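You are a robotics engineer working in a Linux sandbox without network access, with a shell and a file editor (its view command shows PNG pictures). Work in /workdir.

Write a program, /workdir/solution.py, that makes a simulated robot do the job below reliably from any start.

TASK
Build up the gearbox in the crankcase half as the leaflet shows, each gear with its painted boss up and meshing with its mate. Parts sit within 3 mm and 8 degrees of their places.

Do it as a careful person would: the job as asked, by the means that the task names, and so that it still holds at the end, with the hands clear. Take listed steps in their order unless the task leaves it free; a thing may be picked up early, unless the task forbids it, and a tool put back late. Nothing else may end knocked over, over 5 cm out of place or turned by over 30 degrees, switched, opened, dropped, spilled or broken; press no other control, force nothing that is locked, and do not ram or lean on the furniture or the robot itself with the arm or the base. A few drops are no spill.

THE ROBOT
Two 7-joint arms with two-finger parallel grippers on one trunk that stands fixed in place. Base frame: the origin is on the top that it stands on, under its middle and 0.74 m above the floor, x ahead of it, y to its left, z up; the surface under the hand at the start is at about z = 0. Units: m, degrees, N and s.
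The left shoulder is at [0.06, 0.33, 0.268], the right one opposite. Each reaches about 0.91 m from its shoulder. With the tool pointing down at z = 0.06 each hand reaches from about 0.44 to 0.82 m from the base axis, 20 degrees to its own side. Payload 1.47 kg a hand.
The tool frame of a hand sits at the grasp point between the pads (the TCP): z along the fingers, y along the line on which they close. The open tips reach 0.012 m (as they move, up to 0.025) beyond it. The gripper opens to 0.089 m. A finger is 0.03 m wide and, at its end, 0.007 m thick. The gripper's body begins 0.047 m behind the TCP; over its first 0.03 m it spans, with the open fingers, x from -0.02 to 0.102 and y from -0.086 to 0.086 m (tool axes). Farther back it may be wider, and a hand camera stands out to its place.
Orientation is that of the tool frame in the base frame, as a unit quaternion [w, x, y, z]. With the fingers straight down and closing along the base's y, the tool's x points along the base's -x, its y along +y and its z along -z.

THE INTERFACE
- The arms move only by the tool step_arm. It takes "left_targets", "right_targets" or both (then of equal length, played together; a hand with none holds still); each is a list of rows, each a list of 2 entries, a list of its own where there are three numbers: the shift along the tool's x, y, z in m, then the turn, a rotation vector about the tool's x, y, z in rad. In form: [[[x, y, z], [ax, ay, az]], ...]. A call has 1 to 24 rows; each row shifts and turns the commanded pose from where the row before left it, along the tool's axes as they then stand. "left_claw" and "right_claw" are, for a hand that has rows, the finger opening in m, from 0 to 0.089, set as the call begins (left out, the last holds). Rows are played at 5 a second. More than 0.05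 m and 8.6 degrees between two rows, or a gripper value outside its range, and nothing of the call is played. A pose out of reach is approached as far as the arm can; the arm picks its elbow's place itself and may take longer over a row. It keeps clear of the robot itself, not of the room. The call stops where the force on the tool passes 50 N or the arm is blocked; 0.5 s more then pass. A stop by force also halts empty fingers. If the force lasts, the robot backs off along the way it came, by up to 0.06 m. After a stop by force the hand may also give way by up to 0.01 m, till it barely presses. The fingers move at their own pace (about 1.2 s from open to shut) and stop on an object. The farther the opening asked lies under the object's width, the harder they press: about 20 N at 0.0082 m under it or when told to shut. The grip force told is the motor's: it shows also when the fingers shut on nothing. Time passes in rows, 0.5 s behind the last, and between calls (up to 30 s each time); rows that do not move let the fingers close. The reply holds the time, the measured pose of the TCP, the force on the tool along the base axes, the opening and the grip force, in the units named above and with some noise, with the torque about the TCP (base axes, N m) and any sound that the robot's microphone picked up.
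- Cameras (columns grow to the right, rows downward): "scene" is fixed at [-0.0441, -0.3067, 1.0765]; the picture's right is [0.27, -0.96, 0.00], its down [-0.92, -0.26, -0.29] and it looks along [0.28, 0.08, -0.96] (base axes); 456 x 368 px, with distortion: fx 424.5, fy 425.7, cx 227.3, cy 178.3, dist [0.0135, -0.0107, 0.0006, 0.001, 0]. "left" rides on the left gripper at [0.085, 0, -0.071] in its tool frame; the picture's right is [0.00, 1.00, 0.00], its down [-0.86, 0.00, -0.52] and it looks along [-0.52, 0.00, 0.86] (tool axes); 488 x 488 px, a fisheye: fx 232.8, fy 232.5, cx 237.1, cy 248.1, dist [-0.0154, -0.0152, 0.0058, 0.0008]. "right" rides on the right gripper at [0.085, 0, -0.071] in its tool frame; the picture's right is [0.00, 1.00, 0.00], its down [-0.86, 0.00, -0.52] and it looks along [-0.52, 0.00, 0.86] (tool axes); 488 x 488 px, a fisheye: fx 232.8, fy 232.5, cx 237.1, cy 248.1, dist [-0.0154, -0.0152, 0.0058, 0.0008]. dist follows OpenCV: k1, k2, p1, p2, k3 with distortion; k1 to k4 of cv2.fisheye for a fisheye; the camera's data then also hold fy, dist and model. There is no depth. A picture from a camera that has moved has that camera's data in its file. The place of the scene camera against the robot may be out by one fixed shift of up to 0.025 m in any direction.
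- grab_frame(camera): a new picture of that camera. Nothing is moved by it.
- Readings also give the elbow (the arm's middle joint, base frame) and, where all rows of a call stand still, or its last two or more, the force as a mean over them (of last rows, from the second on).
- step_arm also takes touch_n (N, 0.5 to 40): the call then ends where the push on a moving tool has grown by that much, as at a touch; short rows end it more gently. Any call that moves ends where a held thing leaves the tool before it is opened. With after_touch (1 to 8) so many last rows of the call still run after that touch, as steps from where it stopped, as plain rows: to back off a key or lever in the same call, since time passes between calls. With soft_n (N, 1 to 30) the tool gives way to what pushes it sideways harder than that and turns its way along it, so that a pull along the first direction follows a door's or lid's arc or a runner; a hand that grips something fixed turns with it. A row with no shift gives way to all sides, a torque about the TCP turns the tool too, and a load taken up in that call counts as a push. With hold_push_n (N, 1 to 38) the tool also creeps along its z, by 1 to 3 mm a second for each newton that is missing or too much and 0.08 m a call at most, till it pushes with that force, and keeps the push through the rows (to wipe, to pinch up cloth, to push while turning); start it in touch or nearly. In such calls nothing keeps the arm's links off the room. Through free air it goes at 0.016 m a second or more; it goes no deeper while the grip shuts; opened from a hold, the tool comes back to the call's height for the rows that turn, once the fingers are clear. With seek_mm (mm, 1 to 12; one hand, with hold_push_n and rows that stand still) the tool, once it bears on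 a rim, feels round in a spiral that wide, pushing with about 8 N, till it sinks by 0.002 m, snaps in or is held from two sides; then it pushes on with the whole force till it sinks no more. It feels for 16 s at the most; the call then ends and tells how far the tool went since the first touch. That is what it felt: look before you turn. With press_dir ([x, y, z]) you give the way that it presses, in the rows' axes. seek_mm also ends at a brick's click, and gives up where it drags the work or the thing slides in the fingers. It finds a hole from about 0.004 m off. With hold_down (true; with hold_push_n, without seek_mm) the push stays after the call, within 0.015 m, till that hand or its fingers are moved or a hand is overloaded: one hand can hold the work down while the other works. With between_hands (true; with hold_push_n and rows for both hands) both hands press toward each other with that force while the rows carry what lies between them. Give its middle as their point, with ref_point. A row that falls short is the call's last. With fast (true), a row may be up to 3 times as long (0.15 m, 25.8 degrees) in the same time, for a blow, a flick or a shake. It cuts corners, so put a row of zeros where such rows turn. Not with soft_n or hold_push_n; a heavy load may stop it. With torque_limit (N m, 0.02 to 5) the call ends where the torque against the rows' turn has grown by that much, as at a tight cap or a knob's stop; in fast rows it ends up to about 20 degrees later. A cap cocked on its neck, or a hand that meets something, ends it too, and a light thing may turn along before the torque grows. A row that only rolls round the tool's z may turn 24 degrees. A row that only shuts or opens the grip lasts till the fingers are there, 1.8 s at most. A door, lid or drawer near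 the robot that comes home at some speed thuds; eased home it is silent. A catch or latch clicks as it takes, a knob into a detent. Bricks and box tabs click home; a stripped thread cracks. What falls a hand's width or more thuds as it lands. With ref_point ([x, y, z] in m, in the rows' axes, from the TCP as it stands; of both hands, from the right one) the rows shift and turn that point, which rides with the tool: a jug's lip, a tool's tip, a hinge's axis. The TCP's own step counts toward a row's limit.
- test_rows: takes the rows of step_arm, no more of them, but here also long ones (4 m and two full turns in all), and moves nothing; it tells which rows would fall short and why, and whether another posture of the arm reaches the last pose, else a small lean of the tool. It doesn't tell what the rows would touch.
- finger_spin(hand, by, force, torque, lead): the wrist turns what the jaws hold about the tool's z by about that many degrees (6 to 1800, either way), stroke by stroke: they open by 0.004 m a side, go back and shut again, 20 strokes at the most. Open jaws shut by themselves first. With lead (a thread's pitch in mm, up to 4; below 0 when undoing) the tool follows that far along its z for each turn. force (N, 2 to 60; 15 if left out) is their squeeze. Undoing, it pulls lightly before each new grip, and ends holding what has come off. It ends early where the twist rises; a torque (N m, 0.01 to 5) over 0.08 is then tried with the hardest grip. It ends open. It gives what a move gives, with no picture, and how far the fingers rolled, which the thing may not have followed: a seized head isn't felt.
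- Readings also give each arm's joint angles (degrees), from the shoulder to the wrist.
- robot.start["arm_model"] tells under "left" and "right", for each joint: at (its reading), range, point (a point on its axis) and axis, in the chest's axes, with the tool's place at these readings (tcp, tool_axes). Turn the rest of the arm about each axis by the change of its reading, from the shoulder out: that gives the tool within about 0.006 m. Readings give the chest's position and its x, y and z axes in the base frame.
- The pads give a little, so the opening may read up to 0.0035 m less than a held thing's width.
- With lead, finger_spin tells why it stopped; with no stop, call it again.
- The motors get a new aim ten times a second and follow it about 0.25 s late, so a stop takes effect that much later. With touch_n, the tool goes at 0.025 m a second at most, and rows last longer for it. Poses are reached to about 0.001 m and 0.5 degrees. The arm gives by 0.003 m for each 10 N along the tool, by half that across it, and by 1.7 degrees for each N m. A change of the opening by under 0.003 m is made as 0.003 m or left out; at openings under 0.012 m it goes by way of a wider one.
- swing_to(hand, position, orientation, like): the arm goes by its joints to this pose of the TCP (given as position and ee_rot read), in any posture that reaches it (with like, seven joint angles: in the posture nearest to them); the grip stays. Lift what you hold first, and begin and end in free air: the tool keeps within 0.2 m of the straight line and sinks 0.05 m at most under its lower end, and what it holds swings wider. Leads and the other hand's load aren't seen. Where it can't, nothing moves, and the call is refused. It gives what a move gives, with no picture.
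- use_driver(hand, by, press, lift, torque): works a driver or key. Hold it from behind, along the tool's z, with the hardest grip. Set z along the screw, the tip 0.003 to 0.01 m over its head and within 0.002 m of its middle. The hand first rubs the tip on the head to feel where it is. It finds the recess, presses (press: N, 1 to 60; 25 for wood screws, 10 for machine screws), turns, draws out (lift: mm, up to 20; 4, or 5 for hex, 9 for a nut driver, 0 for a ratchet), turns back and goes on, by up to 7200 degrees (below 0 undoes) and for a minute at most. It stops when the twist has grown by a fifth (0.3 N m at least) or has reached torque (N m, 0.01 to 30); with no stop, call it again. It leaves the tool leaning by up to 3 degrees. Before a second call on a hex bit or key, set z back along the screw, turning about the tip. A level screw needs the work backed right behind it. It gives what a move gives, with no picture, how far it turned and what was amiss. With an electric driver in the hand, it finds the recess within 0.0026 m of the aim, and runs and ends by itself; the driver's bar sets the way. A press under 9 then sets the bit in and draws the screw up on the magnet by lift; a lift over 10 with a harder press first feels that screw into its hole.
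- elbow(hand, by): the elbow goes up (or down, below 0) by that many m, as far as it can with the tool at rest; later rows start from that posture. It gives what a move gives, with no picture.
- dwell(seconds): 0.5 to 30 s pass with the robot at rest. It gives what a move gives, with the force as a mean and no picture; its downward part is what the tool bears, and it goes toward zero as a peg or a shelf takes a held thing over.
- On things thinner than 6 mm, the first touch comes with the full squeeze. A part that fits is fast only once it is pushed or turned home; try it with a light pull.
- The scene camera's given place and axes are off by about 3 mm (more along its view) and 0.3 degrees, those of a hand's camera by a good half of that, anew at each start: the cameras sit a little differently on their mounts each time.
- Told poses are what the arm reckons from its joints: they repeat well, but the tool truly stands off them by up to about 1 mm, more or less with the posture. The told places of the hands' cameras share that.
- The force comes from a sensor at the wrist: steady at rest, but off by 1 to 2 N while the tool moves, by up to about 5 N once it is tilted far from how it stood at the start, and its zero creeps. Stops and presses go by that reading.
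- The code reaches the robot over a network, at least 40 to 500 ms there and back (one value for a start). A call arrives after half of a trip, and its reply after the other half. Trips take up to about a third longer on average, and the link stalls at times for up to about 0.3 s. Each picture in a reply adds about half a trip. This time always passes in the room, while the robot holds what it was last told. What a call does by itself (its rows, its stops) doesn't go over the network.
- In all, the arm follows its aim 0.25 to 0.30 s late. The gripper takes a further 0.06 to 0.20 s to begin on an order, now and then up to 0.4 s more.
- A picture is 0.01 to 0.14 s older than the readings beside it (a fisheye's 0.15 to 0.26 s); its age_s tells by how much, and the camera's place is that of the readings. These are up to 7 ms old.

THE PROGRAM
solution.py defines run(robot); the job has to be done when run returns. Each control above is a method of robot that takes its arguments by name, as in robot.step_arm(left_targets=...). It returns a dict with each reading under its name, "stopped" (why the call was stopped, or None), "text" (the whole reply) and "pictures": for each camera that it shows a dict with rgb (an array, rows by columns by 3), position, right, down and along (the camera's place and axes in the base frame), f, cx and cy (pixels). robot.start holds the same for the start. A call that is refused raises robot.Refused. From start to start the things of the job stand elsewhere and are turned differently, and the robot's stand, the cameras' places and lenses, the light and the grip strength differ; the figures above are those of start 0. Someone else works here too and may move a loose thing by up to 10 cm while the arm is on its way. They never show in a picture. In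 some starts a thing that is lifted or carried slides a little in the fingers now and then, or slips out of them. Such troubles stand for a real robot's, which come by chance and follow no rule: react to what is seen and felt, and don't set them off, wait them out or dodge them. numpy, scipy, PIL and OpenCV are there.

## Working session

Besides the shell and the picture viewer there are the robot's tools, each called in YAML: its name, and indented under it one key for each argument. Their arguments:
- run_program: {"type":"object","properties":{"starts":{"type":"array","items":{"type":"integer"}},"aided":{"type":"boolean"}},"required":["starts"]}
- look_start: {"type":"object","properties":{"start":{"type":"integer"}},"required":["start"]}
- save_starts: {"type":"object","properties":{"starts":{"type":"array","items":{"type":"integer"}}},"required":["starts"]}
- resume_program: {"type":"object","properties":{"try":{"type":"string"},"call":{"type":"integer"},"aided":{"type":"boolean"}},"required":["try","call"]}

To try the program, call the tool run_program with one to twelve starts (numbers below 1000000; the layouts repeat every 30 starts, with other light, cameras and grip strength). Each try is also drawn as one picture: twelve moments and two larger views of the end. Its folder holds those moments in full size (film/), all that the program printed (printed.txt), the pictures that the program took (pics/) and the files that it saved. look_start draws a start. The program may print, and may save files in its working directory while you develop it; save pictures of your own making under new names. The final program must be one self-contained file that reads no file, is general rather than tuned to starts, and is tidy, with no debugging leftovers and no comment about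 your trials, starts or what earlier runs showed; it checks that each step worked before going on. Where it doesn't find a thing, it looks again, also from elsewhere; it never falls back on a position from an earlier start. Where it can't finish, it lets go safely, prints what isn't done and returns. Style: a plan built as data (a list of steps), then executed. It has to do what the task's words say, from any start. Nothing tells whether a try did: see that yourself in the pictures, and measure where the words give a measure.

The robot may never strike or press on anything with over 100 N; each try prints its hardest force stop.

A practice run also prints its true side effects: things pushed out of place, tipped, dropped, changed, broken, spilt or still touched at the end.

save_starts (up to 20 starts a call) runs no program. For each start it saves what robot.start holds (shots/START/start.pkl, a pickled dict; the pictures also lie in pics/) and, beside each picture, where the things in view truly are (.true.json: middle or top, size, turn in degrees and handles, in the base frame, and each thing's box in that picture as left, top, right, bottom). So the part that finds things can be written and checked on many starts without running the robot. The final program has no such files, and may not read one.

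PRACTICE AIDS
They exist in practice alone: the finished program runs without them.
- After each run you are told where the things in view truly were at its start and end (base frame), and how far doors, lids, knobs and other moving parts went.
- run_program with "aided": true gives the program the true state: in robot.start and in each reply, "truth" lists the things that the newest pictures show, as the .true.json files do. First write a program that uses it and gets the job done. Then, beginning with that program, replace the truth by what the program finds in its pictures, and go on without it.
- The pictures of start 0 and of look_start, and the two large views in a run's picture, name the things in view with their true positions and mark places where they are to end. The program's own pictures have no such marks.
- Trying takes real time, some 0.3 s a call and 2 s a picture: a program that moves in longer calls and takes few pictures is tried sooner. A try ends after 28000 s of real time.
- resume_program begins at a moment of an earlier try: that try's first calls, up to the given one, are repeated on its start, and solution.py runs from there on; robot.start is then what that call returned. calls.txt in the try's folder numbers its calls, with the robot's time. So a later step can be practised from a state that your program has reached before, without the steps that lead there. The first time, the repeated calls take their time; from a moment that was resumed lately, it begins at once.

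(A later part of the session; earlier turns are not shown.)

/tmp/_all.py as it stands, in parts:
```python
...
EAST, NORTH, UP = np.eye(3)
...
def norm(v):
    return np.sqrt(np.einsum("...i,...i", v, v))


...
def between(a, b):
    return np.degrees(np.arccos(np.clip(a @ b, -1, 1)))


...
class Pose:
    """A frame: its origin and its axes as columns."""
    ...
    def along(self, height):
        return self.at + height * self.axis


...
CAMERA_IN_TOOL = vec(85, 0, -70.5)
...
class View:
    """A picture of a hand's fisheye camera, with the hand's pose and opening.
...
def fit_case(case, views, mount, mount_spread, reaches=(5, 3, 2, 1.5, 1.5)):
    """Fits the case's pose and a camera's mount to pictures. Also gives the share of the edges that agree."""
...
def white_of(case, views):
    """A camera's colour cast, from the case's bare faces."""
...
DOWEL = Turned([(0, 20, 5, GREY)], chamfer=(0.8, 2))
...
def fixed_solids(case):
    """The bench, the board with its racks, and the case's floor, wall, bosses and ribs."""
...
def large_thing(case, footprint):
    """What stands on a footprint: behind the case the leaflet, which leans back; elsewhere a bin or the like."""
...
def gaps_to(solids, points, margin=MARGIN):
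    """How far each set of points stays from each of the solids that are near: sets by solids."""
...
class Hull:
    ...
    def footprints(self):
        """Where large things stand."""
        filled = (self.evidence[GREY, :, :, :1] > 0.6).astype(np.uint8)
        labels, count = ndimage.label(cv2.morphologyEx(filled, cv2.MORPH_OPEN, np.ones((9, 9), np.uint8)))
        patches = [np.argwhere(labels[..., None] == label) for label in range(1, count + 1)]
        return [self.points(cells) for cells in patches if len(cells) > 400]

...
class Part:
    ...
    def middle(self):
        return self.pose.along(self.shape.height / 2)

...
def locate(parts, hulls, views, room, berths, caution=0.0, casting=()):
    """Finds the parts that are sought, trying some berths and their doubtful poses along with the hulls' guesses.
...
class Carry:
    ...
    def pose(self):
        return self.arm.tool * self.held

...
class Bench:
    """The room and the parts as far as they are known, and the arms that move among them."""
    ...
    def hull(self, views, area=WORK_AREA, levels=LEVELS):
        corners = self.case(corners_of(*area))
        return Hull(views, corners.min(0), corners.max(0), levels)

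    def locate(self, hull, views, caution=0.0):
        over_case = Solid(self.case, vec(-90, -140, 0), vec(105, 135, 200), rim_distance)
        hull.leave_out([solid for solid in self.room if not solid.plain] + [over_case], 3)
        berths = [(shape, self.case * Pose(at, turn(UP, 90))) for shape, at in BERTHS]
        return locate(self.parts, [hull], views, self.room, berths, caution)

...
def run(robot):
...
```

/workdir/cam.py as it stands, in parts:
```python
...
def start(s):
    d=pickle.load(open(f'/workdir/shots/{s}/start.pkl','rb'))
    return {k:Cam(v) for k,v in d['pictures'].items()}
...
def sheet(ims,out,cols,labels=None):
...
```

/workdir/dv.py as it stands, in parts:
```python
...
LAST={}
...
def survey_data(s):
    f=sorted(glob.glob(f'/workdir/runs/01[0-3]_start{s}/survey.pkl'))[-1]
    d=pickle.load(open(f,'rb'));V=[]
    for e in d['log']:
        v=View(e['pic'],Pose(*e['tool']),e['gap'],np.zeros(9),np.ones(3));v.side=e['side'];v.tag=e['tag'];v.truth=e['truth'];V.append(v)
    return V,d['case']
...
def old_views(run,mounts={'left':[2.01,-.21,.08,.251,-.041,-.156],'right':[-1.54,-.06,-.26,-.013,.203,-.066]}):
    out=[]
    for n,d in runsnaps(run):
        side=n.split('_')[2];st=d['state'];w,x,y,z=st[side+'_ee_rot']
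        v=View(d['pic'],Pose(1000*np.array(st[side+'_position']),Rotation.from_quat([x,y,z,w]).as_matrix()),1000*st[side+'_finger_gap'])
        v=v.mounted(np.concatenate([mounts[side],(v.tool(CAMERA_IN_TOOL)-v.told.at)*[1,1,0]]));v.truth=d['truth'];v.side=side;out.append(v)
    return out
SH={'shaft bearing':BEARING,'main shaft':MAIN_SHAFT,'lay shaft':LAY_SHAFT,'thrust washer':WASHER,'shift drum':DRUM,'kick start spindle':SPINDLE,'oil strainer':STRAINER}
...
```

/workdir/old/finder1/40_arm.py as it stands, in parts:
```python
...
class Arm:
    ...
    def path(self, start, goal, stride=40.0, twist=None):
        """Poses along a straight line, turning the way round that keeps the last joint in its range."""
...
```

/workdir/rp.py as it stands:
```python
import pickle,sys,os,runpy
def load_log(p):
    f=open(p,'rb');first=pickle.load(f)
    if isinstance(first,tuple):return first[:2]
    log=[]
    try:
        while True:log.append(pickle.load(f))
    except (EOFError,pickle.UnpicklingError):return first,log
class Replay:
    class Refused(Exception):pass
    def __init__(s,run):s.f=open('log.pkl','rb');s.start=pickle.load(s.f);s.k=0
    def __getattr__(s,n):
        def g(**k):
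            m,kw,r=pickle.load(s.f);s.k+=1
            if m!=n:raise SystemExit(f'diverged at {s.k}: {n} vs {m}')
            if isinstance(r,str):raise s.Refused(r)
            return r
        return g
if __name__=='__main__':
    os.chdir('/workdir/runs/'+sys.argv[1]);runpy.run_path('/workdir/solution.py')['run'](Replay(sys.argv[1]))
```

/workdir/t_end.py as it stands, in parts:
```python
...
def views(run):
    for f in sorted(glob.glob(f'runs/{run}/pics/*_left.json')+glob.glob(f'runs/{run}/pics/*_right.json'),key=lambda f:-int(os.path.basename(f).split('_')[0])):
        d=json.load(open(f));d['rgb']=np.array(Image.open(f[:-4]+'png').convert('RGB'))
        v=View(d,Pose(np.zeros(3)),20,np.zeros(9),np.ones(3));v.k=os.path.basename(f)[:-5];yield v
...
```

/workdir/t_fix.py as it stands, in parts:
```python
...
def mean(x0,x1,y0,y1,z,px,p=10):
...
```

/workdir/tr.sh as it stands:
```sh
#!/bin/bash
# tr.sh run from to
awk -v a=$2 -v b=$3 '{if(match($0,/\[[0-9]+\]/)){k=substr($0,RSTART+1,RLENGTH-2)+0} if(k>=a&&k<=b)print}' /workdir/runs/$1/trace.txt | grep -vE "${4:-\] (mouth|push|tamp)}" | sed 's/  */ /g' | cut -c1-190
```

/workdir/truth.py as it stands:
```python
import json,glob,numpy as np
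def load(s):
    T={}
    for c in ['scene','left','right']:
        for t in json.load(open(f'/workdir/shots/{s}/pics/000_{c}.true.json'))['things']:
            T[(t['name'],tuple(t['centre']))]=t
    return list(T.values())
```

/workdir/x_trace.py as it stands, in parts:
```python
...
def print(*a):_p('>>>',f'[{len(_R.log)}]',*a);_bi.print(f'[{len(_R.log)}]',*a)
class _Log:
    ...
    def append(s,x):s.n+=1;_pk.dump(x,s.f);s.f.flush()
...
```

run_program:
  starts: [139,138,137,140,121,123,129]
  aided: true

```text
start 139: the program ran to its end; ended at 1021 s after 489 calls; force stops 0; side effects: none; picture: runs/033_start139/film.png
truly, at the start (base frame, m): shaft bearing middle [0.125, 0.232, 0.006], turned 140.0 degrees; shaft bearing middle [0.114, 0.015, 0.006], turned -118.0 degrees; main shaft middle [0.383, 0.251, 0.064], turned 174.0 degrees; lay shaft middle [0.462, 0.285, 0.065], turned -90.0 degrees; white marked lay gear middle [0.448, -0.18, 0.02], turned -90.0 degrees; red marked main gear middle [0.325, 0.4, 0.02], turned -89.0 degrees; red marked lay gear middle [0.433, -0.311, 0.02], turned -169.0 degrees; yellow marked main gear middle [0.504, 0.329, 0.018], turned 85.0 degrees; yellow marked lay gear middle [0.368, -0.142, 0.02], turned -4.0 degrees; blue marked main gear middle [0.383, 0.385, 0.02], turned -90.0 degrees; blue marked lay gear middle [0.34, -0.222, 0.02], turned -38.0 degrees; thrust washer middle [0.298, 0.24, 0.021], turned -90.0 degrees; thrust washer middle [0.298, 0.3, 0.021], turned -90.0 degrees; shift drum middle [0.51, 0.402, 0.046], turned -94.0 degrees; kick start spindle middle [0.316, 0.276, 0.056], turned 130.0 degrees; oil strainer middle [0.243, -0.18, 0.029], turned -90.0 degrees
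truly, at the end (base frame, m): shaft bearing middle [0.369, 0.047, 0.056], turned -57.0 degrees; main shaft middle [0.369, 0.047, 0.09], turned 144.0 degrees; lay shaft middle [0.369, 0.005, 0.09], turned -134.0 degrees; white marked lay gear middle [0.37, 0.004, 0.071], turned -30.0 degrees; red marked main gear middle [0.369, 0.047, 0.087], turned -107.0 degrees; red marked lay gear middle [0.369, 0.005, 0.087], turned -102.0 degrees; yellow marked main gear middle [0.369, 0.047, 0.103], turned 38.0 degrees; yellow marked lay gear middle [0.37, 0.005, 0.103], turned 59.0 degrees; blue marked main gear middle [0.369, 0.047, 0.119], turned -155.0 degrees; blue marked lay gear middle [0.369, 0.005, 0.119], turned 30.0 degrees; thrust washer middle [0.369, 0.047, 0.128], turned -78.0 degrees; thrust washer middle [0.37, 0.005, 0.128], turned -99.0 degrees; shift drum middle [0.429, 0.029, 0.084], turned -118.0 degrees; kick start spindle middle [0.357, -0.053, 0.082], turned 66.0 degrees; oil strainer middle [0.313, 0.04, 0.053], turned -90.0 degrees; hollow dowel middle [0.444, 0.135, 0.06], turned 115.0 degrees
[237] yellow lay gear (picture 6): it is not where it was
[489] The gearbox is built up.
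[489] sim 1021 cpu 61 mem 273

start 138: the program ran to its end; ended at 978 s after 505 calls; force stops 0; side effects: none; picture: runs/033_start138/film.png
truly, at the start (base frame, m): shaft bearing middle [0.19, -0.09, 0.018], turned -77.0 degrees; shaft bearing middle [0.053, -0.07, 0.006], turned -11.0 degrees; main shaft middle [0.467, 0.281, 0.052], turned -85.0 degrees; lay shaft middle [0.411, 0.235, 0.065], turned -90.0 degrees; white marked lay gear middle [0.404, -0.218, 0.02], turned 171.0 degrees; red marked main gear middle [0.333, 0.185, 0.02], turned -90.0 degrees; red marked lay gear middle [0.455, -0.318, 0.018], turned 24.0 degrees; yellow marked main gear middle [0.354, 0.242, 0.02], turned 106.0 degrees; yellow marked lay gear middle [0.307, -0.256, 0.02], turned 152.0 degrees; blue marked main gear middle [0.327, 0.324, 0.02], turned -27.0 degrees; blue marked lay gear middle [0.294, -0.357, 0.02], turned 169.0 degrees; thrust washer middle [0.248, 0.19, 0.021], turned -90.0 degrees; thrust washer middle [0.248, 0.25, 0.021], turned -90.0 degrees; shift drum middle [0.291, 0.255, 0.058], turned -101.0 degrees; kick start spindle middle [0.411, 0.338, 0.062], turned -90.0 degrees; oil strainer middle [0.193, -0.23, 0.029], turned -90.0 degrees
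truly, at the end (base frame, m): shaft bearing middle [0.319, -0.003, 0.056], turned -22.0 degrees; main shaft middle [0.319, -0.003, 0.09], turned -134.0 degrees; lay shaft middle [0.319, -0.045, 0.09], turned -132.0 degrees; white marked lay gear middle [0.32, -0.045, 0.071], turned -120.0 degrees; red marked lay gear middle [0.319, -0.045, 0.087], turned 95.0 degrees; yellow marked lay gear middle [0.32, -0.045, 0.103], turned -118.0 degrees; blue marked main gear middle [0.32, -0.003, 0.119], turned -120.0 degrees; blue marked lay gear middle [0.319, -0.045, 0.119], turned -97.0 degrees; thrust washer middle [0.319, -0.003, 0.128], turned -93.0 degrees; thrust washer middle [0.32, -0.045, 0.128], turned -96.0 degrees; shift drum middle [0.379, -0.021, 0.084], turned -177.0 degrees; kick start spindle middle [0.307, -0.103, 0.082], turned -166.0 degrees; oil strainer middle [0.263, -0.01, 0.053], turned -90.0 degrees; hollow dowel middle [0.394, 0.085, 0.06], turned 127.0 degrees; hollow dowel middle [0.244, -0.111, 0.06], turned -99.0 degrees; blue work shirt middle [0.331, 0.542, 0.048], its own corners (two of the hem, then the upper outer ends) [[0.326, 0.636, 0.008], [0.35, 0.53, 0.006], [0.204, 0.626, 0.016], [0.394, 0.609, 0.005]], the middle of its top edge [0.294, 0.431, 0.008], 12% lying open
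[80] lay shaft's bearing (picture 2): the left arm falls short
[194] red lay gear (picture 5): it lies otherwise than it seemed
[466] oil strainer (picture 10): it has shifted too far in the fingers
[505] The gearbox is built up.
[505] sim 978 cpu 66 mem 284

start 137: the program ran to its end; ended at 896 s after 480 calls; force stops 0; side effects: none; picture: runs/033_start137/film.png
truly, at the start (base frame, m): shaft bearing middle [0.2, -0.046, 0.018], turned -167.0 degrees; shaft bearing middle [0.229, 0.399, 0.018], turned -1.0 degrees; main shaft middle [0.461, 0.235, 0.065], turned -90.0 degrees; lay shaft middle [0.462, 0.285, 0.065], turned -90.0 degrees; white marked lay gear middle [0.448, -0.18, 0.02], turned -90.0 degrees; red marked main gear middle [0.512, 0.308, 0.014], turned -61.0 degrees; red marked lay gear middle [0.438, -0.308, 0.02], turned -122.0 degrees; yellow marked main gear middle [0.368, 0.308, 0.02], turned 98.0 degrees; yellow marked lay gear middle [0.362, -0.148, 0.02], turned -23.0 degrees; blue marked main gear middle [0.517, 0.399, 0.015], turned 129.0 degrees; blue marked lay gear middle [0.332, -0.297, 0.02], turned -107.0 degrees; thrust washer middle [0.298, 0.24, 0.021], turned -90.0 degrees; thrust washer middle [0.298, 0.3, 0.021], turned -90.0 degrees; shift drum middle [0.39, 0.404, 0.058], turned 64.0 degrees; kick start spindle middle [0.329, 0.221, 0.056], turned 52.0 degrees; oil strainer middle [0.243, -0.18, 0.029], turned -90.0 degrees
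truly, at the end (base frame, m): shaft bearing middle [0.369, 0.047, 0.056], turned -133.0 degrees; main shaft middle [0.37, 0.047, 0.09], turned -102.0 degrees; lay shaft middle [0.369, 0.005, 0.09], turned -141.0 degrees; white marked lay gear middle [0.369, 0.005, 0.071], turned -28.0 degrees; red marked main gear middle [0.369, 0.047, 0.087], turned -165.0 degrees; red marked lay gear middle [0.369, 0.005, 0.087], turned -38.0 degrees; yellow marked main gear middle [0.37, 0.047, 0.103], turned 39.0 degrees; yellow marked lay gear middle [0.37, 0.005, 0.103], turned 29.0 degrees; blue marked main gear middle [0.37, 0.047, 0.119], turned 118.0 degrees; blue marked lay gear middle [0.369, 0.005, 0.119], turned -53.0 degrees; thrust washer middle [0.369, 0.005, 0.128], turned 95.0 degrees; thrust washer middle [0.37, 0.047, 0.128], turned 115.0 degrees; shift drum middle [0.429, 0.029, 0.084], turned 39.0 degrees; kick start spindle middle [0.357, -0.053, 0.082], turned 2.0 degrees; oil strainer middle [0.313, 0.04, 0.053], turned -90.0 degrees; hollow dowel middle [0.443, 0.135, 0.06], turned 168.0 degrees
[193] red lay gear (picture 5): it is not where it was
[480] The gearbox is built up.
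[480] sim 896 cpu 52 mem 275

start 140: the program ran to its end; ended at 885 s after 467 calls; force stops 0; side effects: none; picture: runs/033_start140/film.png
truly, at the start (base frame, m): shaft bearing middle [0.175, 0.23, 0.012], turned -94.0 degrees; shaft bearing middle [0.179, -0.026, 0.013], turned -24.0 degrees; main shaft middle [0.367, 0.149, 0.064], turned -79.0 degrees; lay shaft middle [0.461, 0.185, 0.065], turned -90.0 degrees; white marked lay gear middle [0.448, -0.28, 0.02], turned -90.0 degrees; red marked main gear middle [0.513, 0.293, 0.014], turned 157.0 degrees; red marked lay gear middle [0.485, -0.388, 0.02], turned 152.0 degrees; yellow marked main gear middle [0.518, 0.22, 0.014], turned 41.0 degrees; yellow marked lay gear middle [0.358, -0.28, 0.02], turned -90.0 degrees; blue marked main gear middle [0.398, 0.298, 0.02], turned 15.0 degrees; blue marked lay gear middle [0.388, -0.346, 0.02], turned 176.0 degrees; thrust washer middle [0.298, 0.14, 0.021], turned -90.0 degrees; thrust washer middle [0.298, 0.2, 0.021], turned -90.0 degrees; shift drum middle [0.415, 0.129, 0.058], turned -179.0 degrees; kick start spindle middle [0.303, 0.248, 0.056], turned -85.0 degrees; oil strainer middle [0.243, -0.28, 0.029], turned -90.0 degrees
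truly, at the end (base frame, m): shaft bearing middle [0.369, -0.053, 0.056], turned 67.0 degrees; main shaft middle [0.369, -0.053, 0.09], turned -144.0 degrees; lay shaft middle [0.369, -0.095, 0.09], turned -118.0 degrees; white marked lay gear middle [0.369, -0.095, 0.071], turned 13.0 degrees; red marked lay gear middle [0.369, -0.095, 0.087], turned -130.0 degrees; yellow marked lay gear middle [0.369, -0.095, 0.103], turned -10.0 degrees; blue marked main gear middle [0.369, -0.053, 0.119], turned 10.0 degrees; blue marked lay gear middle [0.369, -0.095, 0.119], turned -85.0 degrees; thrust washer middle [0.369, -0.054, 0.128], turned -92.0 degrees; thrust washer middle [0.369, -0.095, 0.128], turned -96.0 degrees; shift drum middle [0.429, -0.071, 0.084], turned -168.0 degrees; kick start spindle middle [0.357, -0.153, 0.082], turned -142.0 degrees; oil strainer middle [0.313, -0.06, 0.053], turned -90.0 degrees; hollow dowel middle [0.295, -0.161, 0.06], turned -175.0 degrees; hollow dowel middle [0.444, 0.035, 0.06], turned 139.0 degrees; blue work shirt middle [0.353, 0.494, 0.048], its own corners (two of the hem, then the upper outer ends) [[0.349, 0.588, 0.008], [0.372, 0.482, 0.006], [0.226, 0.579, 0.016], [0.416, 0.561, 0.005]], the middle of its top edge [0.315, 0.384, 0.008], 12% lying open
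[78] lay shaft's bearing (picture 2): the fingers met something
[467] The gearbox is built up.
[467] sim 885 cpu 51 mem 278

start 121: the program ran to its end; ended at 1362 s after 571 calls; force stops 0; side effects: none; picture: runs/033_start121/film.png
truly, at the start (base frame, m): shaft bearing middle [0.085, -0.055, 0.006], turned 118.0 degrees; shaft bearing middle [0.169, 0.051, 0.018], turned 86.0 degrees; main shaft middle [0.411, 0.185, 0.065], turned -90.0 degrees; lay shaft middle [0.411, 0.235, 0.065], turned -90.0 degrees; white marked lay gear middle [0.398, -0.23, 0.02], turned -90.0 degrees; red marked main gear middle [0.329, 0.22, 0.02], turned 177.0 degrees; red marked lay gear middle [0.408, -0.362, 0.02], turned 116.0 degrees; yellow marked main gear middle [0.466, 0.292, 0.014], turned 160.0 degrees; yellow marked lay gear middle [0.308, -0.23, 0.02], turned -90.0 degrees; blue marked main gear middle [0.349, 0.321, 0.02], turned -4.0 degrees; blue marked lay gear middle [0.329, -0.301, 0.02], turned -172.0 degrees; thrust washer middle [0.248, 0.19, 0.021], turned -90.0 degrees; thrust washer middle [0.248, 0.25, 0.021], turned -90.0 degrees; shift drum middle [0.273, 0.214, 0.058], turned 41.0 degrees; kick start spindle middle [0.411, 0.338, 0.062], turned -90.0 degrees; oil strainer middle [0.193, -0.23, 0.029], turned -90.0 degrees
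truly, at the end (base frame, m): shaft bearing middle [0.319, -0.003, 0.056], turned 48.0 degrees; main shaft middle [0.319, -0.003, 0.09], turned -103.0 degrees; lay shaft middle [0.319, -0.045, 0.09], turned -124.0 degrees; white marked lay gear middle [0.319, -0.045, 0.071], turned -17.0 degrees; red marked main gear middle [0.319, -0.003, 0.087], turned 141.0 degrees; red marked lay gear middle [0.319, -0.045, 0.087], turned -160.0 degrees; yellow marked main gear middle [0.319, -0.003, 0.103], turned 74.0 degrees; yellow marked lay gear middle [0.319, -0.045, 0.103], turned -7.0 degrees; blue marked main gear middle [0.319, -0.003, 0.119], turned -52.0 degrees; blue marked lay gear middle [0.319, -0.045, 0.119], turned -77.0 degrees; thrust washer middle [0.319, -0.045, 0.128], turned -88.0 degrees; thrust washer middle [0.319, -0.003, 0.128], turned -120.0 degrees; shift drum middle [0.379, -0.021, 0.084], turned -14.0 degrees; kick start spindle middle [0.307, -0.104, 0.082], turned -168.0 degrees; oil strainer middle [0.263, -0.01, 0.053], turned 91.0 degrees; hollow dowel middle [0.245, -0.112, 0.06], turned -155.0 degrees
[410] near dowel (picture 10): no grip on it is in reach
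[419] near dowel (picture 10): no grip on it is in reach
[428] near dowel (picture 10): no grip on it is in reach
[437] near dowel (picture 10): no grip on it is in reach
[524] near dowel (picture 10): the fingers met something
[571] The gearbox is built up.
[571] sim 1361 cpu 124 mem 299

start 123: the program ran to its end; ended at 1025 s after 449 calls; force stops 0; side effects: none; picture: runs/033_start123/film.png
truly, at the start (base frame, m): shaft bearing middle [0.09, 0.003, 0.006], turned -155.0 degrees; shaft bearing middle [0.162, -0.014, 0.018], turned 85.0 degrees; main shaft middle [0.446, 0.349, 0.064], turned 27.0 degrees; lay shaft middle [0.411, 0.235, 0.065], turned -90.0 degrees; white marked lay gear middle [0.398, -0.23, 0.02], turned -90.0 degrees; red marked main gear middle [0.467, 0.292, 0.008], turned -89.0 degrees; red marked lay gear middle [0.443, -0.323, 0.02], turned 117.0 degrees; yellow marked main gear middle [0.345, 0.327, 0.02], turned -27.0 degrees; yellow marked lay gear middle [0.308, -0.23, 0.02], turned -90.0 degrees; blue marked main gear middle [0.254, 0.347, 0.02], turned -107.0 degrees; blue marked lay gear middle [0.288, -0.348, 0.02], turned 76.0 degrees; thrust washer middle [0.248, 0.19, 0.021], turned -90.0 degrees; thrust washer middle [0.248, 0.25, 0.021], turned -90.0 degrees; shift drum middle [0.298, 0.208, 0.058], turned 36.0 degrees; kick start spindle middle [0.285, 0.283, 0.056], turned -21.0 degrees; oil strainer middle [0.193, -0.23, 0.029], turned -90.0 degrees
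truly, at the end (base frame, m): shaft bearing middle [0.319, -0.003, 0.056], turned 56.0 degrees; main shaft middle [0.319, -0.003, 0.09], turned -21.0 degrees; lay shaft middle [0.319, -0.045, 0.09], turned -126.0 degrees; white marked lay gear middle [0.319, -0.045, 0.071], turned -6.0 degrees; red marked main gear middle [0.319, -0.003, 0.087], turned 176.0 degrees; red marked lay gear middle [0.319, -0.045, 0.087], turned -141.0 degrees; yellow marked main gear middle [0.319, -0.003, 0.103], turned -59.0 degrees; yellow marked lay gear middle [0.319, -0.045, 0.103], turned -27.0 degrees; blue marked main gear middle [0.319, -0.003, 0.119], turned -129.0 degrees; blue marked lay gear middle [0.319, -0.045, 0.119], turned 177.0 degrees; thrust washer middle [0.319, -0.003, 0.128], turned 78.0 degrees; thrust washer middle [0.32, -0.045, 0.128], turned -39.0 degrees; shift drum middle [0.379, -0.021, 0.084], turned 47.0 degrees; kick start spindle middle [0.307, -0.103, 0.082], turned -82.0 degrees; oil strainer middle [0.263, -0.01, 0.053], turned 89.0 degrees; hollow dowel middle [0.394, 0.084, 0.06], turned -64.0 degrees
[247] blue main gear (picture 7): the fingers met something
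[449] The gearbox is built up.
[449] sim 1025 cpu 60 mem 276

start 129: the program ran to its end; ended at 1246 s after 595 calls; force stops 0; side effects: none; picture: runs/033_start129/film.png
truly, at the start (base frame, m): shaft bearing middle [0.148, -0.072, 0.006], turned -60.0 degrees; shaft bearing middle [0.24, 0.121, 0.018], turned 149.0 degrees; main shaft middle [0.461, 0.135, 0.065], turned -90.0 degrees; lay shaft middle [0.461, 0.185, 0.065], turned -90.0 degrees; white marked lay gear middle [0.442, -0.294, 0.02], turned 103.0 degrees; red marked main gear middle [0.383, 0.135, 0.02], turned -90.0 degrees; red marked lay gear middle [0.448, -0.375, 0.02], turned -90.0 degrees; yellow marked main gear middle [0.383, 0.21, 0.02], turned -90.0 degrees; yellow marked lay gear middle [0.355, -0.309, 0.02], turned 175.0 degrees; blue marked main gear middle [0.356, 0.285, 0.02], turned 152.0 degrees; blue marked lay gear middle [0.337, -0.427, 0.02], turned 53.0 degrees; thrust washer middle [0.298, 0.14, 0.021], turned -90.0 degrees; thrust washer middle [0.298, 0.2, 0.021], turned -90.0 degrees; shift drum middle [0.511, 0.214, 0.046], turned -143.0 degrees; kick start spindle middle [0.382, 0.283, 0.032], turned 54.0 degrees; oil strainer middle [0.243, -0.28, 0.029], turned -90.0 degrees
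truly, at the end (base frame, m): shaft bearing middle [0.369, -0.053, 0.056], turned 160.0 degrees; main shaft middle [0.369, -0.053, 0.09], turned -154.0 degrees; lay shaft middle [0.369, -0.095, 0.09], turned -116.0 degrees; white marked lay gear middle [0.37, -0.095, 0.071], turned -151.0 degrees; red marked main gear middle [0.368, -0.053, 0.087], turned -139.0 degrees; red marked lay gear middle [0.369, -0.095, 0.087], turned 20.0 degrees; yellow marked lay gear middle [0.369, -0.095, 0.103], turned -109.0 degrees; blue marked main gear middle [0.369, -0.053, 0.119], turned 140.0 degrees; blue marked lay gear middle [0.369, -0.095, 0.119], turned 169.0 degrees; thrust washer middle [0.369, -0.053, 0.128], turned -85.0 degrees; thrust washer middle [0.369, -0.095, 0.128], turned -107.0 degrees; shift drum middle [0.429, -0.071, 0.084], turned -145.0 degrees; kick start spindle middle [0.357, -0.153, 0.082], turned -59.0 degrees; oil strainer middle [0.313, -0.06, 0.053], turned -90.0 degrees; hollow dowel middle [0.295, -0.161, 0.06], turned -145.0 degrees; hollow dowel middle [0.444, 0.035, 0.06], turned 132.0 degrees
[239] yellow lay gear (picture 6): it slipped out of the fingers
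[283] blue main gear (picture 7): it slipped out of the fingers
[408] blue lay gear (picture 7): it slipped out of the fingers
[595] The gearbox is built up.
[595] sim 1246 cpu 190 mem 328
```

```bash
cd /workdir; ./tr.sh 033_start121 28 45; ./tr.sh 033_start121 380 560
```

```text
 [34] tour right 0.93 [318.75 -3.83 0. ]
 [44] locate 
 [380] held [0.1 0.2 2.2] tilt 0.3 sc 0.60 true d[-0.7 0.8 -0.2] t0
 [383] down left -0.4 F [ 0.8 -0.1 -2.5] xy [-0.3 1.3]
 [388] seat rise -1 sc 0.60 at0 0.60 share 0.95 true d[-0.2 -0. 0.2] t0
== [391] carry t871 dowel seat right cost 3.4 grip w10,12.0,0,15.0,0 at [ -42. -329. 22.] lean 0 tilt 0 twist -4>4
 [395] inspect [-0.2 -0.2 -0. ] tilt 0.0 score 0.79 0.86 was 0.63 
 [398] closed gap 9.5 force 20.9 off [ 0. -0. -0.7]
 [402] held [-0.3 -0. -0.3] tilt 0.1 sc 0.61 
 [405] down left 0.1 F [-0.3 -0.4 1. ] xy [0.1 0.1]
 [410] seat rise 0 sc 0.52 at0 0.52 share 0.72 
>>> [410] near dowel (picture 10): no grip on it is in reach
 [419] locate dowel 0.63 [ 487. -223. 5.] t90 
>>> [419] near dowel (picture 10): no grip on it is in reach
 [428] locate dowel 0.64 [ 482. -107. 5.] t90 
>>> [428] near dowel (picture 10): no grip on it is in reach
 [437] locate dowel 0.60 [483. -25. 5.] t90 
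>>> [437] near dowel (picture 10): no grip on it is in reach
 [446] locate dowel 0.59 [302. 138. 20.] t136 
 [486] changes dowel 0.59 [-17. 142. 20.] t136 
 [515] locate 
== [516] carry t1226 dowel seat right cost 6.4 grip w10,9.8,15,4.0,0 at [-201. -210. 10.] lean 15 tilt 0 twist -22>-55
 [521] inspect [-0.1 -0. 0. ] tilt 0.0 score 0.76 0.83 was 0.59 
>>> [524] near dowel (picture 10): the fingers met something
== [525] carry t1256 dowel seat right cost 7.6 grip w10,9.5,30,1.0,0 at [-201. -210. 10.] lean 30 tilt 0 twist -12>111
 [529] inspect [-0.1 0.1 0. ] tilt 0.0 score 0.76 0.81 was 0.59 
 [532] closed gap 10.0 force 20.3 off [ 0.5 -0.2 -0.6]
 [537] held [ 0.2 0.3 -0.4] tilt 0.7 sc 0.52 
 [540] down left -0.1 F [-0.3 -1. 1.4] xy [0.4 0.3]
 [545] seat rise -1 sc 0.55 at0 0.55 share 0.72 
== [546] carry t1300 oil strainer seat right cost 5.6 grip w44,19.0,25,3.0,0 at [-126. -227. 29.] lean 25 tilt 0 twist -23>107
 [550] inspect [ 0. -0. 0.] tilt 0.0 score 0.83 0.84 was 0.77 true d[-0.6 -0.4 0. ] t0
 [553] closed gap 44.0 force 20.4 off [ 0.5 0.4 -0.2]
 [558] held [ 0.1 -0. -0.6] tilt 0.5 sc 0.74 true d[ 0.6 -0.4 0.9] t0
```

```bash
cd /workdir; ./tr.sh 033_start138 62 100; ./tr.sh 033_start138 180 205; ./tr.sh 033_start138 450 505; ./tr.sh 033_start140 66 95; ./tr.sh 033_start123 236 262
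```

```text
 [66] seat rise 0 sc 0.68 at0 0.68 share 0.57 true d[ 0.6 0.5 -0.5] t0
== [68] carry t165 bearing seat left cost 4.1 grip w34,3.0,15,5.0,0 at [-265. -66. 5.] lean 15 tilt 0 twist 20>-26
 REFUSED swing_to it found no way there; nothing moved
>>> [80] lay shaft's bearing (picture 2): the left arm falls short
== [81] carry t192 bearing seat left cost 4.2 grip w34,3.5,0,15.0,0 at [-265. -66. 5.] lean 0 tilt 0 twist 43>-30
 [85] inspect [-0.3 -0.8 0. ] tilt 0.0 score 0.88 0.90 was 0.63 true d[ 1.1 0.8 -0.5] t0
 [88] closed gap 35.0 force 27.1 off [-0.8 0.3 0.3]
 [92] held [-0.4 -0.5 0. ] tilt 0.3 sc 0.62 true d[ 0.4 0.8 -0.3] t0
 [95] down left 5.0 F [-0.6 -0.5 -0.3] xy [-0. 0.3]
 [180] held [-0.1 -0.1 -0.8] tilt 0.1 sc 0.56 true d[-0.4 1.4 0.6] t0
 [183] down left 1.2 F [-0.5 0. 0.1] xy [0.1 0.8]
 [188] seat rise 0 sc 0.77 at0 0.77 share 0.78 true d[0.6 0.5 0.1] t0
== [190] carry t390 red lay gear seat right cost 0.1 grip w24,9.3,0,15.0,0 at [ 136. -315. 16.] lean 11 tilt 11 twist -53>27
 [194] inspect [ 0.2 -0.4 2.5] tilt 20.2 score 0.91 0.93 was 0.55 true d[0.8 0.3 0.2] t21
>>> [194] red lay gear (picture 5): it lies otherwise than it seemed
== [195] carry t399 red lay gear seat right cost 0.5 grip w24,9.3,0,15.0,0 at [ 136. -315. 18.] lean 20 tilt 20 twist 5>27
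 [199] inspect [-0. 0.2 0.1] tilt 22.6 score 0.88 0.96 was 0.55 true d[0.8 0.5 0.3] t21
 [202] closed gap 23.9 force 27.5 off [0. 0.7 0.3]
 [451] seat rise -1 sc 0.60 at0 0.60 share 0.72 
== [453] carry t879 oil strainer seat right cost 5.6 grip w44,19.0,25,3.0,0 at [-126. -227. 29.] lean 25 tilt 0 twist -23>107
 [458] inspect [ 0.2 -0.7 -0. ] tilt 0.0 score 0.82 0.85 was 0.76 true d[ 1. 0.3 -0. ] t0
 [461] closed gap 44.1 force 28.1 off [-0.2 0.3 0.4]
 [466] held [-1. 0.1 5.5] tilt 12.4 sc 0.69 true d[ 0.7 0.2 -1.2] t4
>>> [466] oil strainer (picture 10): it has shifted too far in the fingers
 [470] held [ 0.5 0.1 -2.2] tilt 6.2 sc 0.81 true d[0.5 0.2 1.1] t8
== [477] carry t922 oil strainer seat right cost 1.5 grip w44,25.0,0,15.0,0 at [ 79. -272. 29.] lean 0 tilt 0 twist 81>-58
 [482] inspect [-0. 0.6 0. ] tilt 0.0 score 0.81 0.80 was 0.76 true d[-0.1 0.1 0. ] t0
 [485] closed gap 44.1 force 28.1 off [ 0.4 -0.1 0.1]
 [490] held [-0.6 -0.1 0.1] tilt 0.9 sc 0.79 true d[ 0.5 -0.2 0.4] t1
 [493] down left 0.2 F [0.3 0.6 0.7] xy [-0.3 -0.1]
 [498] seat rise 21 sc 0.53 at0 0.37 share 0.56 true d[ 0.6 0.5 -0. ] t0
 [501] seat rise -1 sc 0.65 at0 0.65 share 0.66 true d[ 0.6 0.5 -0. ] t0
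>>> [505] The gearbox is built up.
>>> [505] sim 978 cpu 66 mem 284
 [67] seat rise 1 sc 0.68 at0 0.68 share 0.56 true d[-0.2 0.5 -0.5] t0
 test: left hand would fall short: row 16, 17 (row 16: joint 1 at its end (1 is at the shoulder); short by 0.059 m and 20.0 degrees; another posture of the arm reaches the last pose)
== [70] carry t162 bearing seat left cost 7.2 grip w34,2.6,30,2.0,180 at [-194. 284. 11.] lean 8 tilt 23 twist -140>-14
 [75] inspect [ 0.4 -1.7 1.5] tilt 24.0 score 0.84 0.91 was 0.65 true d[-0. -0.1 0.1] t25
>>> [78] lay shaft's bearing (picture 2): the fingers met something
 test: left hand would fall short: row 18, 19 (row 18: joint 1 at its end (1 is at the shoulder); short by 0.059 m and 19.0 degrees; another posture of the arm reaches the last pose)
== [82] carry t182 bearing seat left cost 7.2 grip w34,2.4,45,0.0,0 at [-194. 282. 12.] lean 22 tilt 24 twist 27>-55
 [88] inspect [ 0.6 0.1 -0.1] tilt 26.1 score 0.73 0.72 was 0.65 true d[ 0.6 -0. 0.1] t25
 [91] closed gap 34.7 force 22.0 off [-0.9 0.6 0.3]
 [238] seat rise -1 sc 0.77 at0 0.77 share 0.81 true d[-0.1 0.1 0.1] t0
== [240] carry t557 blue main gear seat left cost 1.0 grip w24,9.3,0,15.0,0 at [-64. 351. 20.] lean 0 tilt 0 twist 67>-3
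 [244] inspect [-0.4 -0.3 -0. ] tilt 0.0 score 0.98 0.99 was 0.68 true d[0.2 0.5 0.1] t0
>>> [247] blue main gear (picture 7): the fingers met something
== [248] carry t574 blue main gear seat left cost 2.4 grip w24,9.3,0,6.0,180 at [-64. 350. 20.] lean 0 tilt 0 twist -56>-22
 [252] inspect [-0. -0.2 -0. ] tilt 0.0 score 0.91 0.88 was 0.68 true d[0.2 0.3 0.1] t0
 [255] closed gap 23.8 force 28.2 off [-0.8 0.8 1.1]
 [260] held [0.2 0.2 0.1] tilt 0.1 sc 0.68 true d[0.1 0.2 0.4] t0
```

```bash
cd /workdir; export OMP_NUM_THREADS=1 OPENBLAS_NUM_THREADS=1; cat > _a.py <<'E'
from dv import *
from PIL import Image
ims=[]
for k in '440_left 461_left 464_right 469_right 487_right 489_right 569_left 571_left'.split():
    im=np.array(Image.open(f'runs/032_start139/pics/{k}.png').convert('RGB'));d=json.load(open(f'runs/032_start139/pics/{k}.json'))
    im=cv2.resize(im,(400,400),interpolation=cv2.INTER_AREA)
    cv2.putText(im,k+str([round(1000*x) for x in d['position']]),(2,12),0,.45,(255,255,0));ims.append(im)
sheet(ims,'a',4)
E
python _a.py
```

```text
(no output)
```

View /workdir/v/a.png

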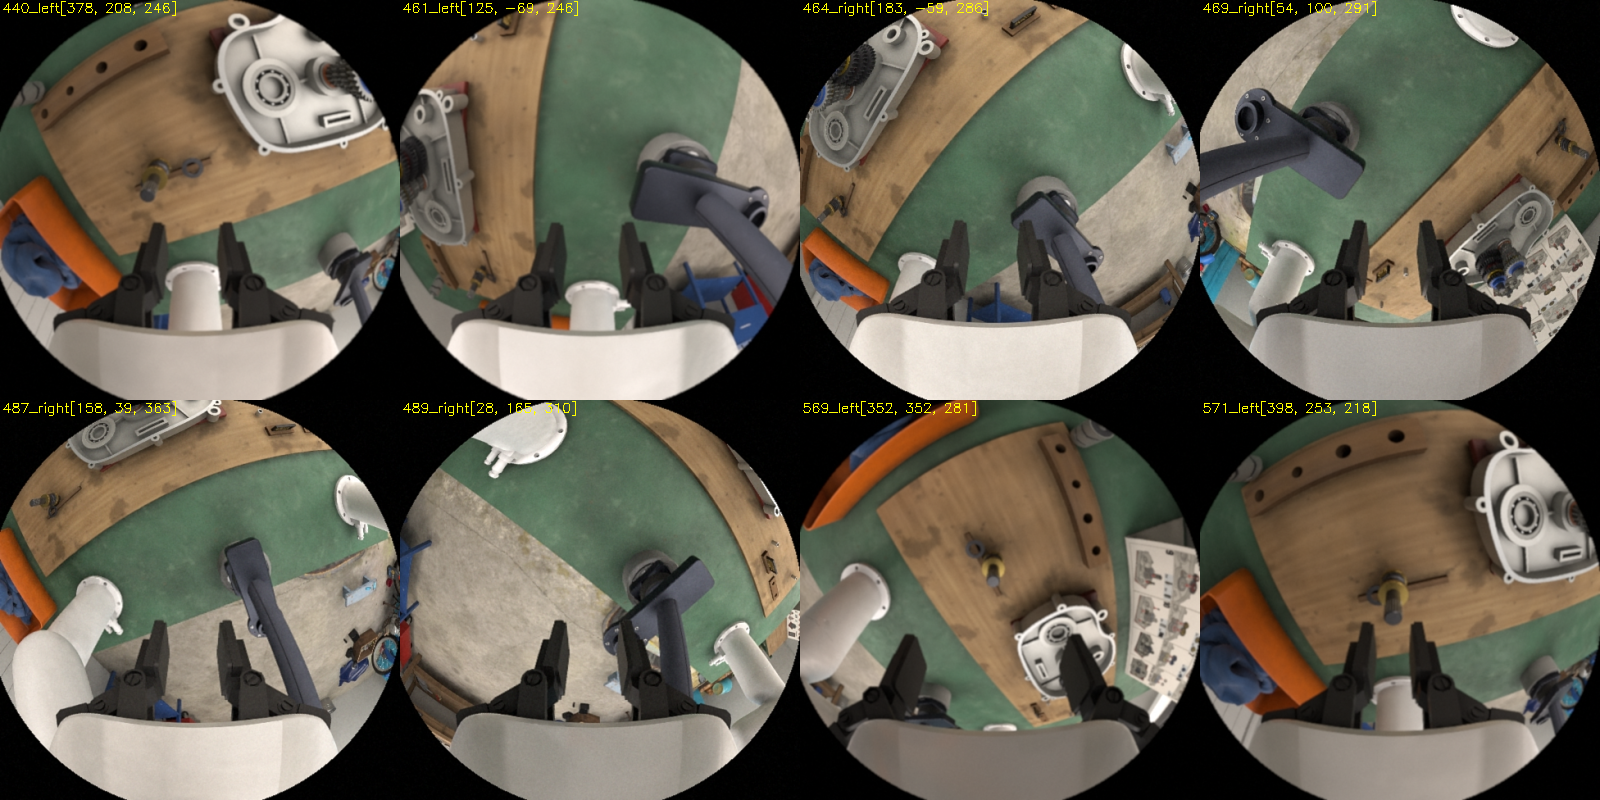

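```bash
cd /workdir; cat t_loc.py; sed -n 96,140p dv.py; cat rp.py; ls runs | sed 's/_.*//' | uniq -c | tail -12; du -sh runs; df -h . | tail -1
```

```text
from dv import *
SH['dowel']=DOWEL
NAME={sh:n for n,sh in SH.items()}
class Fake:
    class Refused(Exception):pass
    def __init__(s,k):s.start=pickle.load(open(f'shots/{k}/start.pkl','rb'))
    def test_rows(s,**k):assert len(list(k.values())[0])<=24;return {}
def bench(s):
    b=Bench(Fake(s));V,c=survey(s);b.case=c;H=b.hull(V);b.room=b.body+fixed_solids(c);built=[x for x in b.room if not x.plain]
    b.room+=[large_thing(c,f) for f in H.footprints() if gaps_to(built,f.mean(0)[None,None]+5*UP).min()>5]
    return b,V,H
def work(s):
    t0=time.time();b,V,H=bench(s);c=b.case;T=truths(V);P=b.parts
    b.locate(H,V);o=[];sc={};offers=LAST['offers'][0]
    for p in P:
        n=NAME[p.shape]
        if not p.pose:o.append(f'MISSING {n} '+str([round(float(x),2) for x,sh,_ in offers if sh is p.shape]));continue
        sc.setdefault(n,[]).append(p.score)
        tt=[t for t in T if t['name']==n];tilt=between(p.pose.axis,UP)
        if not tt:
            if 10<tilt<170 or min(abs(p.middle[2]-z) for z in(10,22))>2.5:o.append(f'{n} {(p.middle-c.at).round()} t{tilt:.0f} {p.score:.2f}')
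            continue
        t=min(tt,key=lambda t:norm(1000*vec(*t['centre'])-p.middle));d=p.middle-1000*vec(*t['centre'])
        if p.shape.reversible:tilt=min(tilt,180-tilt)
        if norm(d)>2.5 or abs(tilt-t['tilt'])>7 or p.score<.58:o.append(f"{n} d{d.round(1)} t{tilt:.0f}/{t['tilt']} {p.score:.2f}")
    false=[(round(float(x),2),NAME[sh]) for x,sh,q in offers if is_vacant(sh,q,P)]
    return f'{s} {time.time()-t0:.0f}s '+'; '.join(o),sc,sorted(false)[::-1][:1],[(NAME[p.shape],p.pose and (p.pose.at,p.pose.axes)) for p in P]
if __name__=='__main__':
    from multiprocessing import Pool
    L=list(map(int,sys.argv[1:])) or range(30)
    R=Pool(2).map(work,L,1)
    for r in R:print(r[0],'| false',r[2])
    print({n:np.percentile(sum((r[1].get(n,[]) for r in R),[]),[0,50]).round(2).tolist() for n in SH})
    if len(L)==30:pickle.dump([r[3] for r in R],open('loc.pkl','wb'))
def ev_view(d):
    w,x,y,z=d['rot'];v=View(d['pic'],Pose(1000*np.array(d['pos']),Rotation.from_quat([x,y,z,w]).as_matrix()),1000*d['gap'],d['mount'],d['white'])
    v.truth=d['truth'];v.side=d['side'];return v
def evs(*runs):return [e for r in runs for e in pickle.load(open(f'/workdir/runs/{r}/events.pkl','rb'))]
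def ev_true(e,near):
    key=e['name'].split();c=[t for t in (e['views'][-1]['truth'] or []) if all(k in t['name'] for k in key)]
    return min(c,key=lambda t:norm(1000*vec(*t['centre'])-near)) if c else None
_LOGS={}
def runlog(run):
    if run not in _LOGS:_LOGS[run]=load_log(f'/workdir/runs/{run}/log.pkl')
    return _LOGS[run]
def run_views(run,a=0,upto=10**9,mounts=None):
    "the views of a run between two call numbers, with the final mounts"
    start,log=runlog(run);E=evs(run);M=mounts or E[-1]['mounts'];out=[];st=start
    for k,(n,kw,r) in enumerate(log[:upto]):
        if n=='grab_frame':
            if k+1<a:continue
            s=kw['camera']
            v=ev_view(dict(pic=r['pictures'][s],truth=r.get('truth'),pos=st[s+'_position'],rot=st[s+'_ee_rot'],gap=st[s+'_finger_gap'],mount=M[s][0],white=M[s][1],side=s));v.k=k+1;out.append(v)
        elif 'left_position' in r:st=r
    return out
class FakeRobot:
    class Refused(Exception):pass
    def __init__(s,start):s.start=start
    def test_rows(s,**k):return {}
def ev_bench(run,e,large=False):
    b=Bench(FakeRobot(runlog(run)[0]));b.case=Pose(*e['case']);b.room=b.body+fixed_solids(b.case);b.make_way=lambda a:None
    b.parts=[Part(s.shape,p and Pose(*p),.7,.5,False,seated=z) for s,(p,z) in zip(PLAN,e['parts'])]
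    for a in b.arms:a.mount,a.white=e['mounts'][a.side]
    if large:
        k=[x for x in evs(run) if x['tag']=='locate'][0]['k'];H=b.hull(run_views(run,0,k));built=[x for x in b.room if not x.plain]
        b.room+=[large_thing(b.case,f) for f in H.footprints() if gaps_to(built,f.mean(0)[None,None]+5*UP).min()>5]
    return b
def calls(run,a,b):
    start,log=runlog(run)
    for k in range(a,b+1):
        n,kw,r=log[k-1];s=next((x for x in('left','right') if x+'_targets' in kw),None)
        if isinstance(r,str):print(k,n,'REFUSED',r[:200])
        elif n!='step_arm':print(k,n,r.get('text','')[:260] if n=='test_rows' else '')
        else:
            rows=np.array(kw[s+'_targets']);w,x,y,z=r[s+'_ee_rot'];ax=Rotation.from_quat([x,y,z,w]).as_matrix();l,sd=lean_and_side(ax)
            print(k,s[0],len(rows),f"t{r['time_s']:.0f}",(1000*vec(*r[s+'_position'])).round(1),f'lean {norm(l):.0f} side {sd:.0f}','F',vec(*r[s+'_contact_force']),'M',vec(*r[s+'_moment']),f"gap {1000*r[s+'_finger_gap']:.1f}",'J',vec(*r[s+'_joint angles']).round().astype(int),{a:b for a,b in kw.items() if 'targets' not in a and 'dir' not in a} or '',(r['stopped'] or '')[:60],*[l[:200] for l in r["text"].split("\n") if "joints allow" not in l and not l.startswith(("left_","right_","time_s","chest","stopped"))])
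import pickle,sys,os,runpy
def load_log(p):
    f=open(p,'rb');first=pickle.load(f)
    if isinstance(first,tuple):return first[:2]
    log=[]
    try:
        while True:log.append(pickle.load(f))
    except (EOFError,pickle.UnpicklingError):return first,log
class Replay:
    class Refused(Exception):pass
    def __init__(s,run):s.f=open('log.pkl','rb');s.start=pickle.load(s.f);s.k=0
    def __getattr__(s,n):
        def g(**k):
            m,kw,r=pickle.load(s.f);s.k+=1
            if m!=n:raise SystemExit(f'diverged at {s.k}: {n} vs {m}')
            if isinstance(r,str):raise s.Refused(r)
            return r
        return g
if __name__=='__main__':
    os.chdir('/workdir/runs/'+sys.argv[1]);runpy.run_path('/workdir/solution.py')['run'](Replay(sys.argv[1]))
      6 022
      2 023
      2 024
     12 025
      1 026
     12 027
     12 028
     12 029
     12 030
     12 031
     12 032
      7 033
11G	runs
/dev/vda        252G   14G   68G  17% /
```

```bash
cd /workdir; cat > t_sv.py <<'E'
"replays the survey of tries from their pictures; compares with the layout's known places"
from dv import *
from PIL import Image
import os
SH['dowel']=DOWEL
NAME={sh:n for n,sh in SH.items()}
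LOC=pickle.load(open('loc.pkl','rb'))
CAM=np.array([[0,1,0],[-0.857,0,-0.515],[-0.515,0,0.857]]).T
def pics(run):
    for f in sorted(glob.glob(f'runs/{run}/pics/*_left.json')+glob.glob(f'runs/{run}/pics/*_right.json'),key=lambda f:int(os.path.basename(f).split('_')[0])):
        k,side=os.path.basename(f)[:-5].split('_')
        if int(k):yield int(k),side,f
def load(f,mount=np.zeros(9),white=np.ones(3),gap=88.8):
    d=json.load(open(f));d['rgb']=np.array(Image.open(f[:-4]+'png').convert('RGB'))
    v=View(d,None,gap,mount,white);ax=Rotation.from_matrix(v.told.axes@np.linalg.inv(CAM)).as_matrix()
    v.tool=Pose(v.told.at-ax@CAMERA_IN_TOOL,ax);return v
class Fake:
    class Refused(Exception):pass
    def __init__(s,k):s.start=pickle.load(open(f'shots/{k}/start.pkl','rb'))
def setup(run):
    s=int(run.split('start')[1])%30;P=list(pics(run))[:17];cf=f'runs/{run}/cal.pkl'
    if not os.path.exists(cf):
        case=Pose(survey_data(s)[1].astype(float));M={}
        for side in('left','right'):
            V=[load(f) for k,sd,f in P if sd==side][:4]
            c,m,a=fit_case(case,V,np.zeros(9),(2,.25),(8,6,5,3,2,1.5,1.5));m[6:]=case.at-c.at
            M[side]=m,white_of(case,[replace(v,mount=m) for v in V])
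        pickle.dump(M,open(cf,'wb'))
    M=pickle.load(open(cf,'rb'));V=[load(f,*M[sd]) for k,sd,f in P]
    b=Bench(Fake(s));c=b.case=Pose(survey_data(s)[1].astype(float));H=b.hull(V);b.room=b.body+fixed_solids(c);built=[x for x in b.room if not x.plain]
    b.room+=[large_thing(c,f) for f in H.footprints() if gaps_to(built,f.mean(0)[None,None]+5*UP).min()>5]
    b.M=M
    return b,V,H,s
def known(s):return [(n,Pose(*p).along(SH[n].height/2)) for n,p in LOC[s] if p]
def work(run):
    b,V,H,s=setup(run);b.locate(H,V);K=known(s);o=[];offers=LAST['offers'][0]
    right=lambda sh,q:any(n==NAME[sh] and norm(m-q.along(sh.height/2))<8 for n,m in K)
    for p in b.parts:
        n=NAME[p.shape]
        if not p.pose:o.append(f'MISSING {n}')
        elif not right(p.shape,p.pose):o.append(f'WRONG {n} {p.middle.round()} t{between(p.pose.axis,UP):.0f} {p.score:.2f} true offers '+str([round(float(x),2) for x,sh,q in offers if sh is p.shape and right(sh,q)][:4]))
        elif p.score<.55:o.append(f'{n} {p.score:.2f}')
    return run,o,[(float(x),NAME[sh],q.at,q.axes,right(sh,q)) for x,sh,q in offers]
if __name__=='__main__':
    from multiprocessing import Pool
    runs=[os.path.basename(r) for a in sys.argv[1:] for r in sorted(glob.glob(f'runs/{a}*'))]
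    R=Pool(2).map(work,runs,1)
    for r in R:
        if r[1]:print(r[0],'; '.join(r[1]))
    pickle.dump(R,open('sv.pkl','wb'));print(len(R))
E
export OMP_NUM_THREADS=1 OPENBLAS_NUM_THREADS=1; time python t_sv.py 032_start139 033_start121 031_start121 033_start139
```

```text
032_start139 WRONG yellow marked main gear [297. 299.  15.] t171 0.56 true offers [0.54, 0.54, 0.54, 0.53]; WRONG thrust washer [130. 319.  18.] t46 0.61 true offers [0.77, 0.77, 0.76, 0.75]
033_start139 yellow marked main gear 0.55
4
real	0m57.066s
user	1m31.980s
sys	0m0.358s
```

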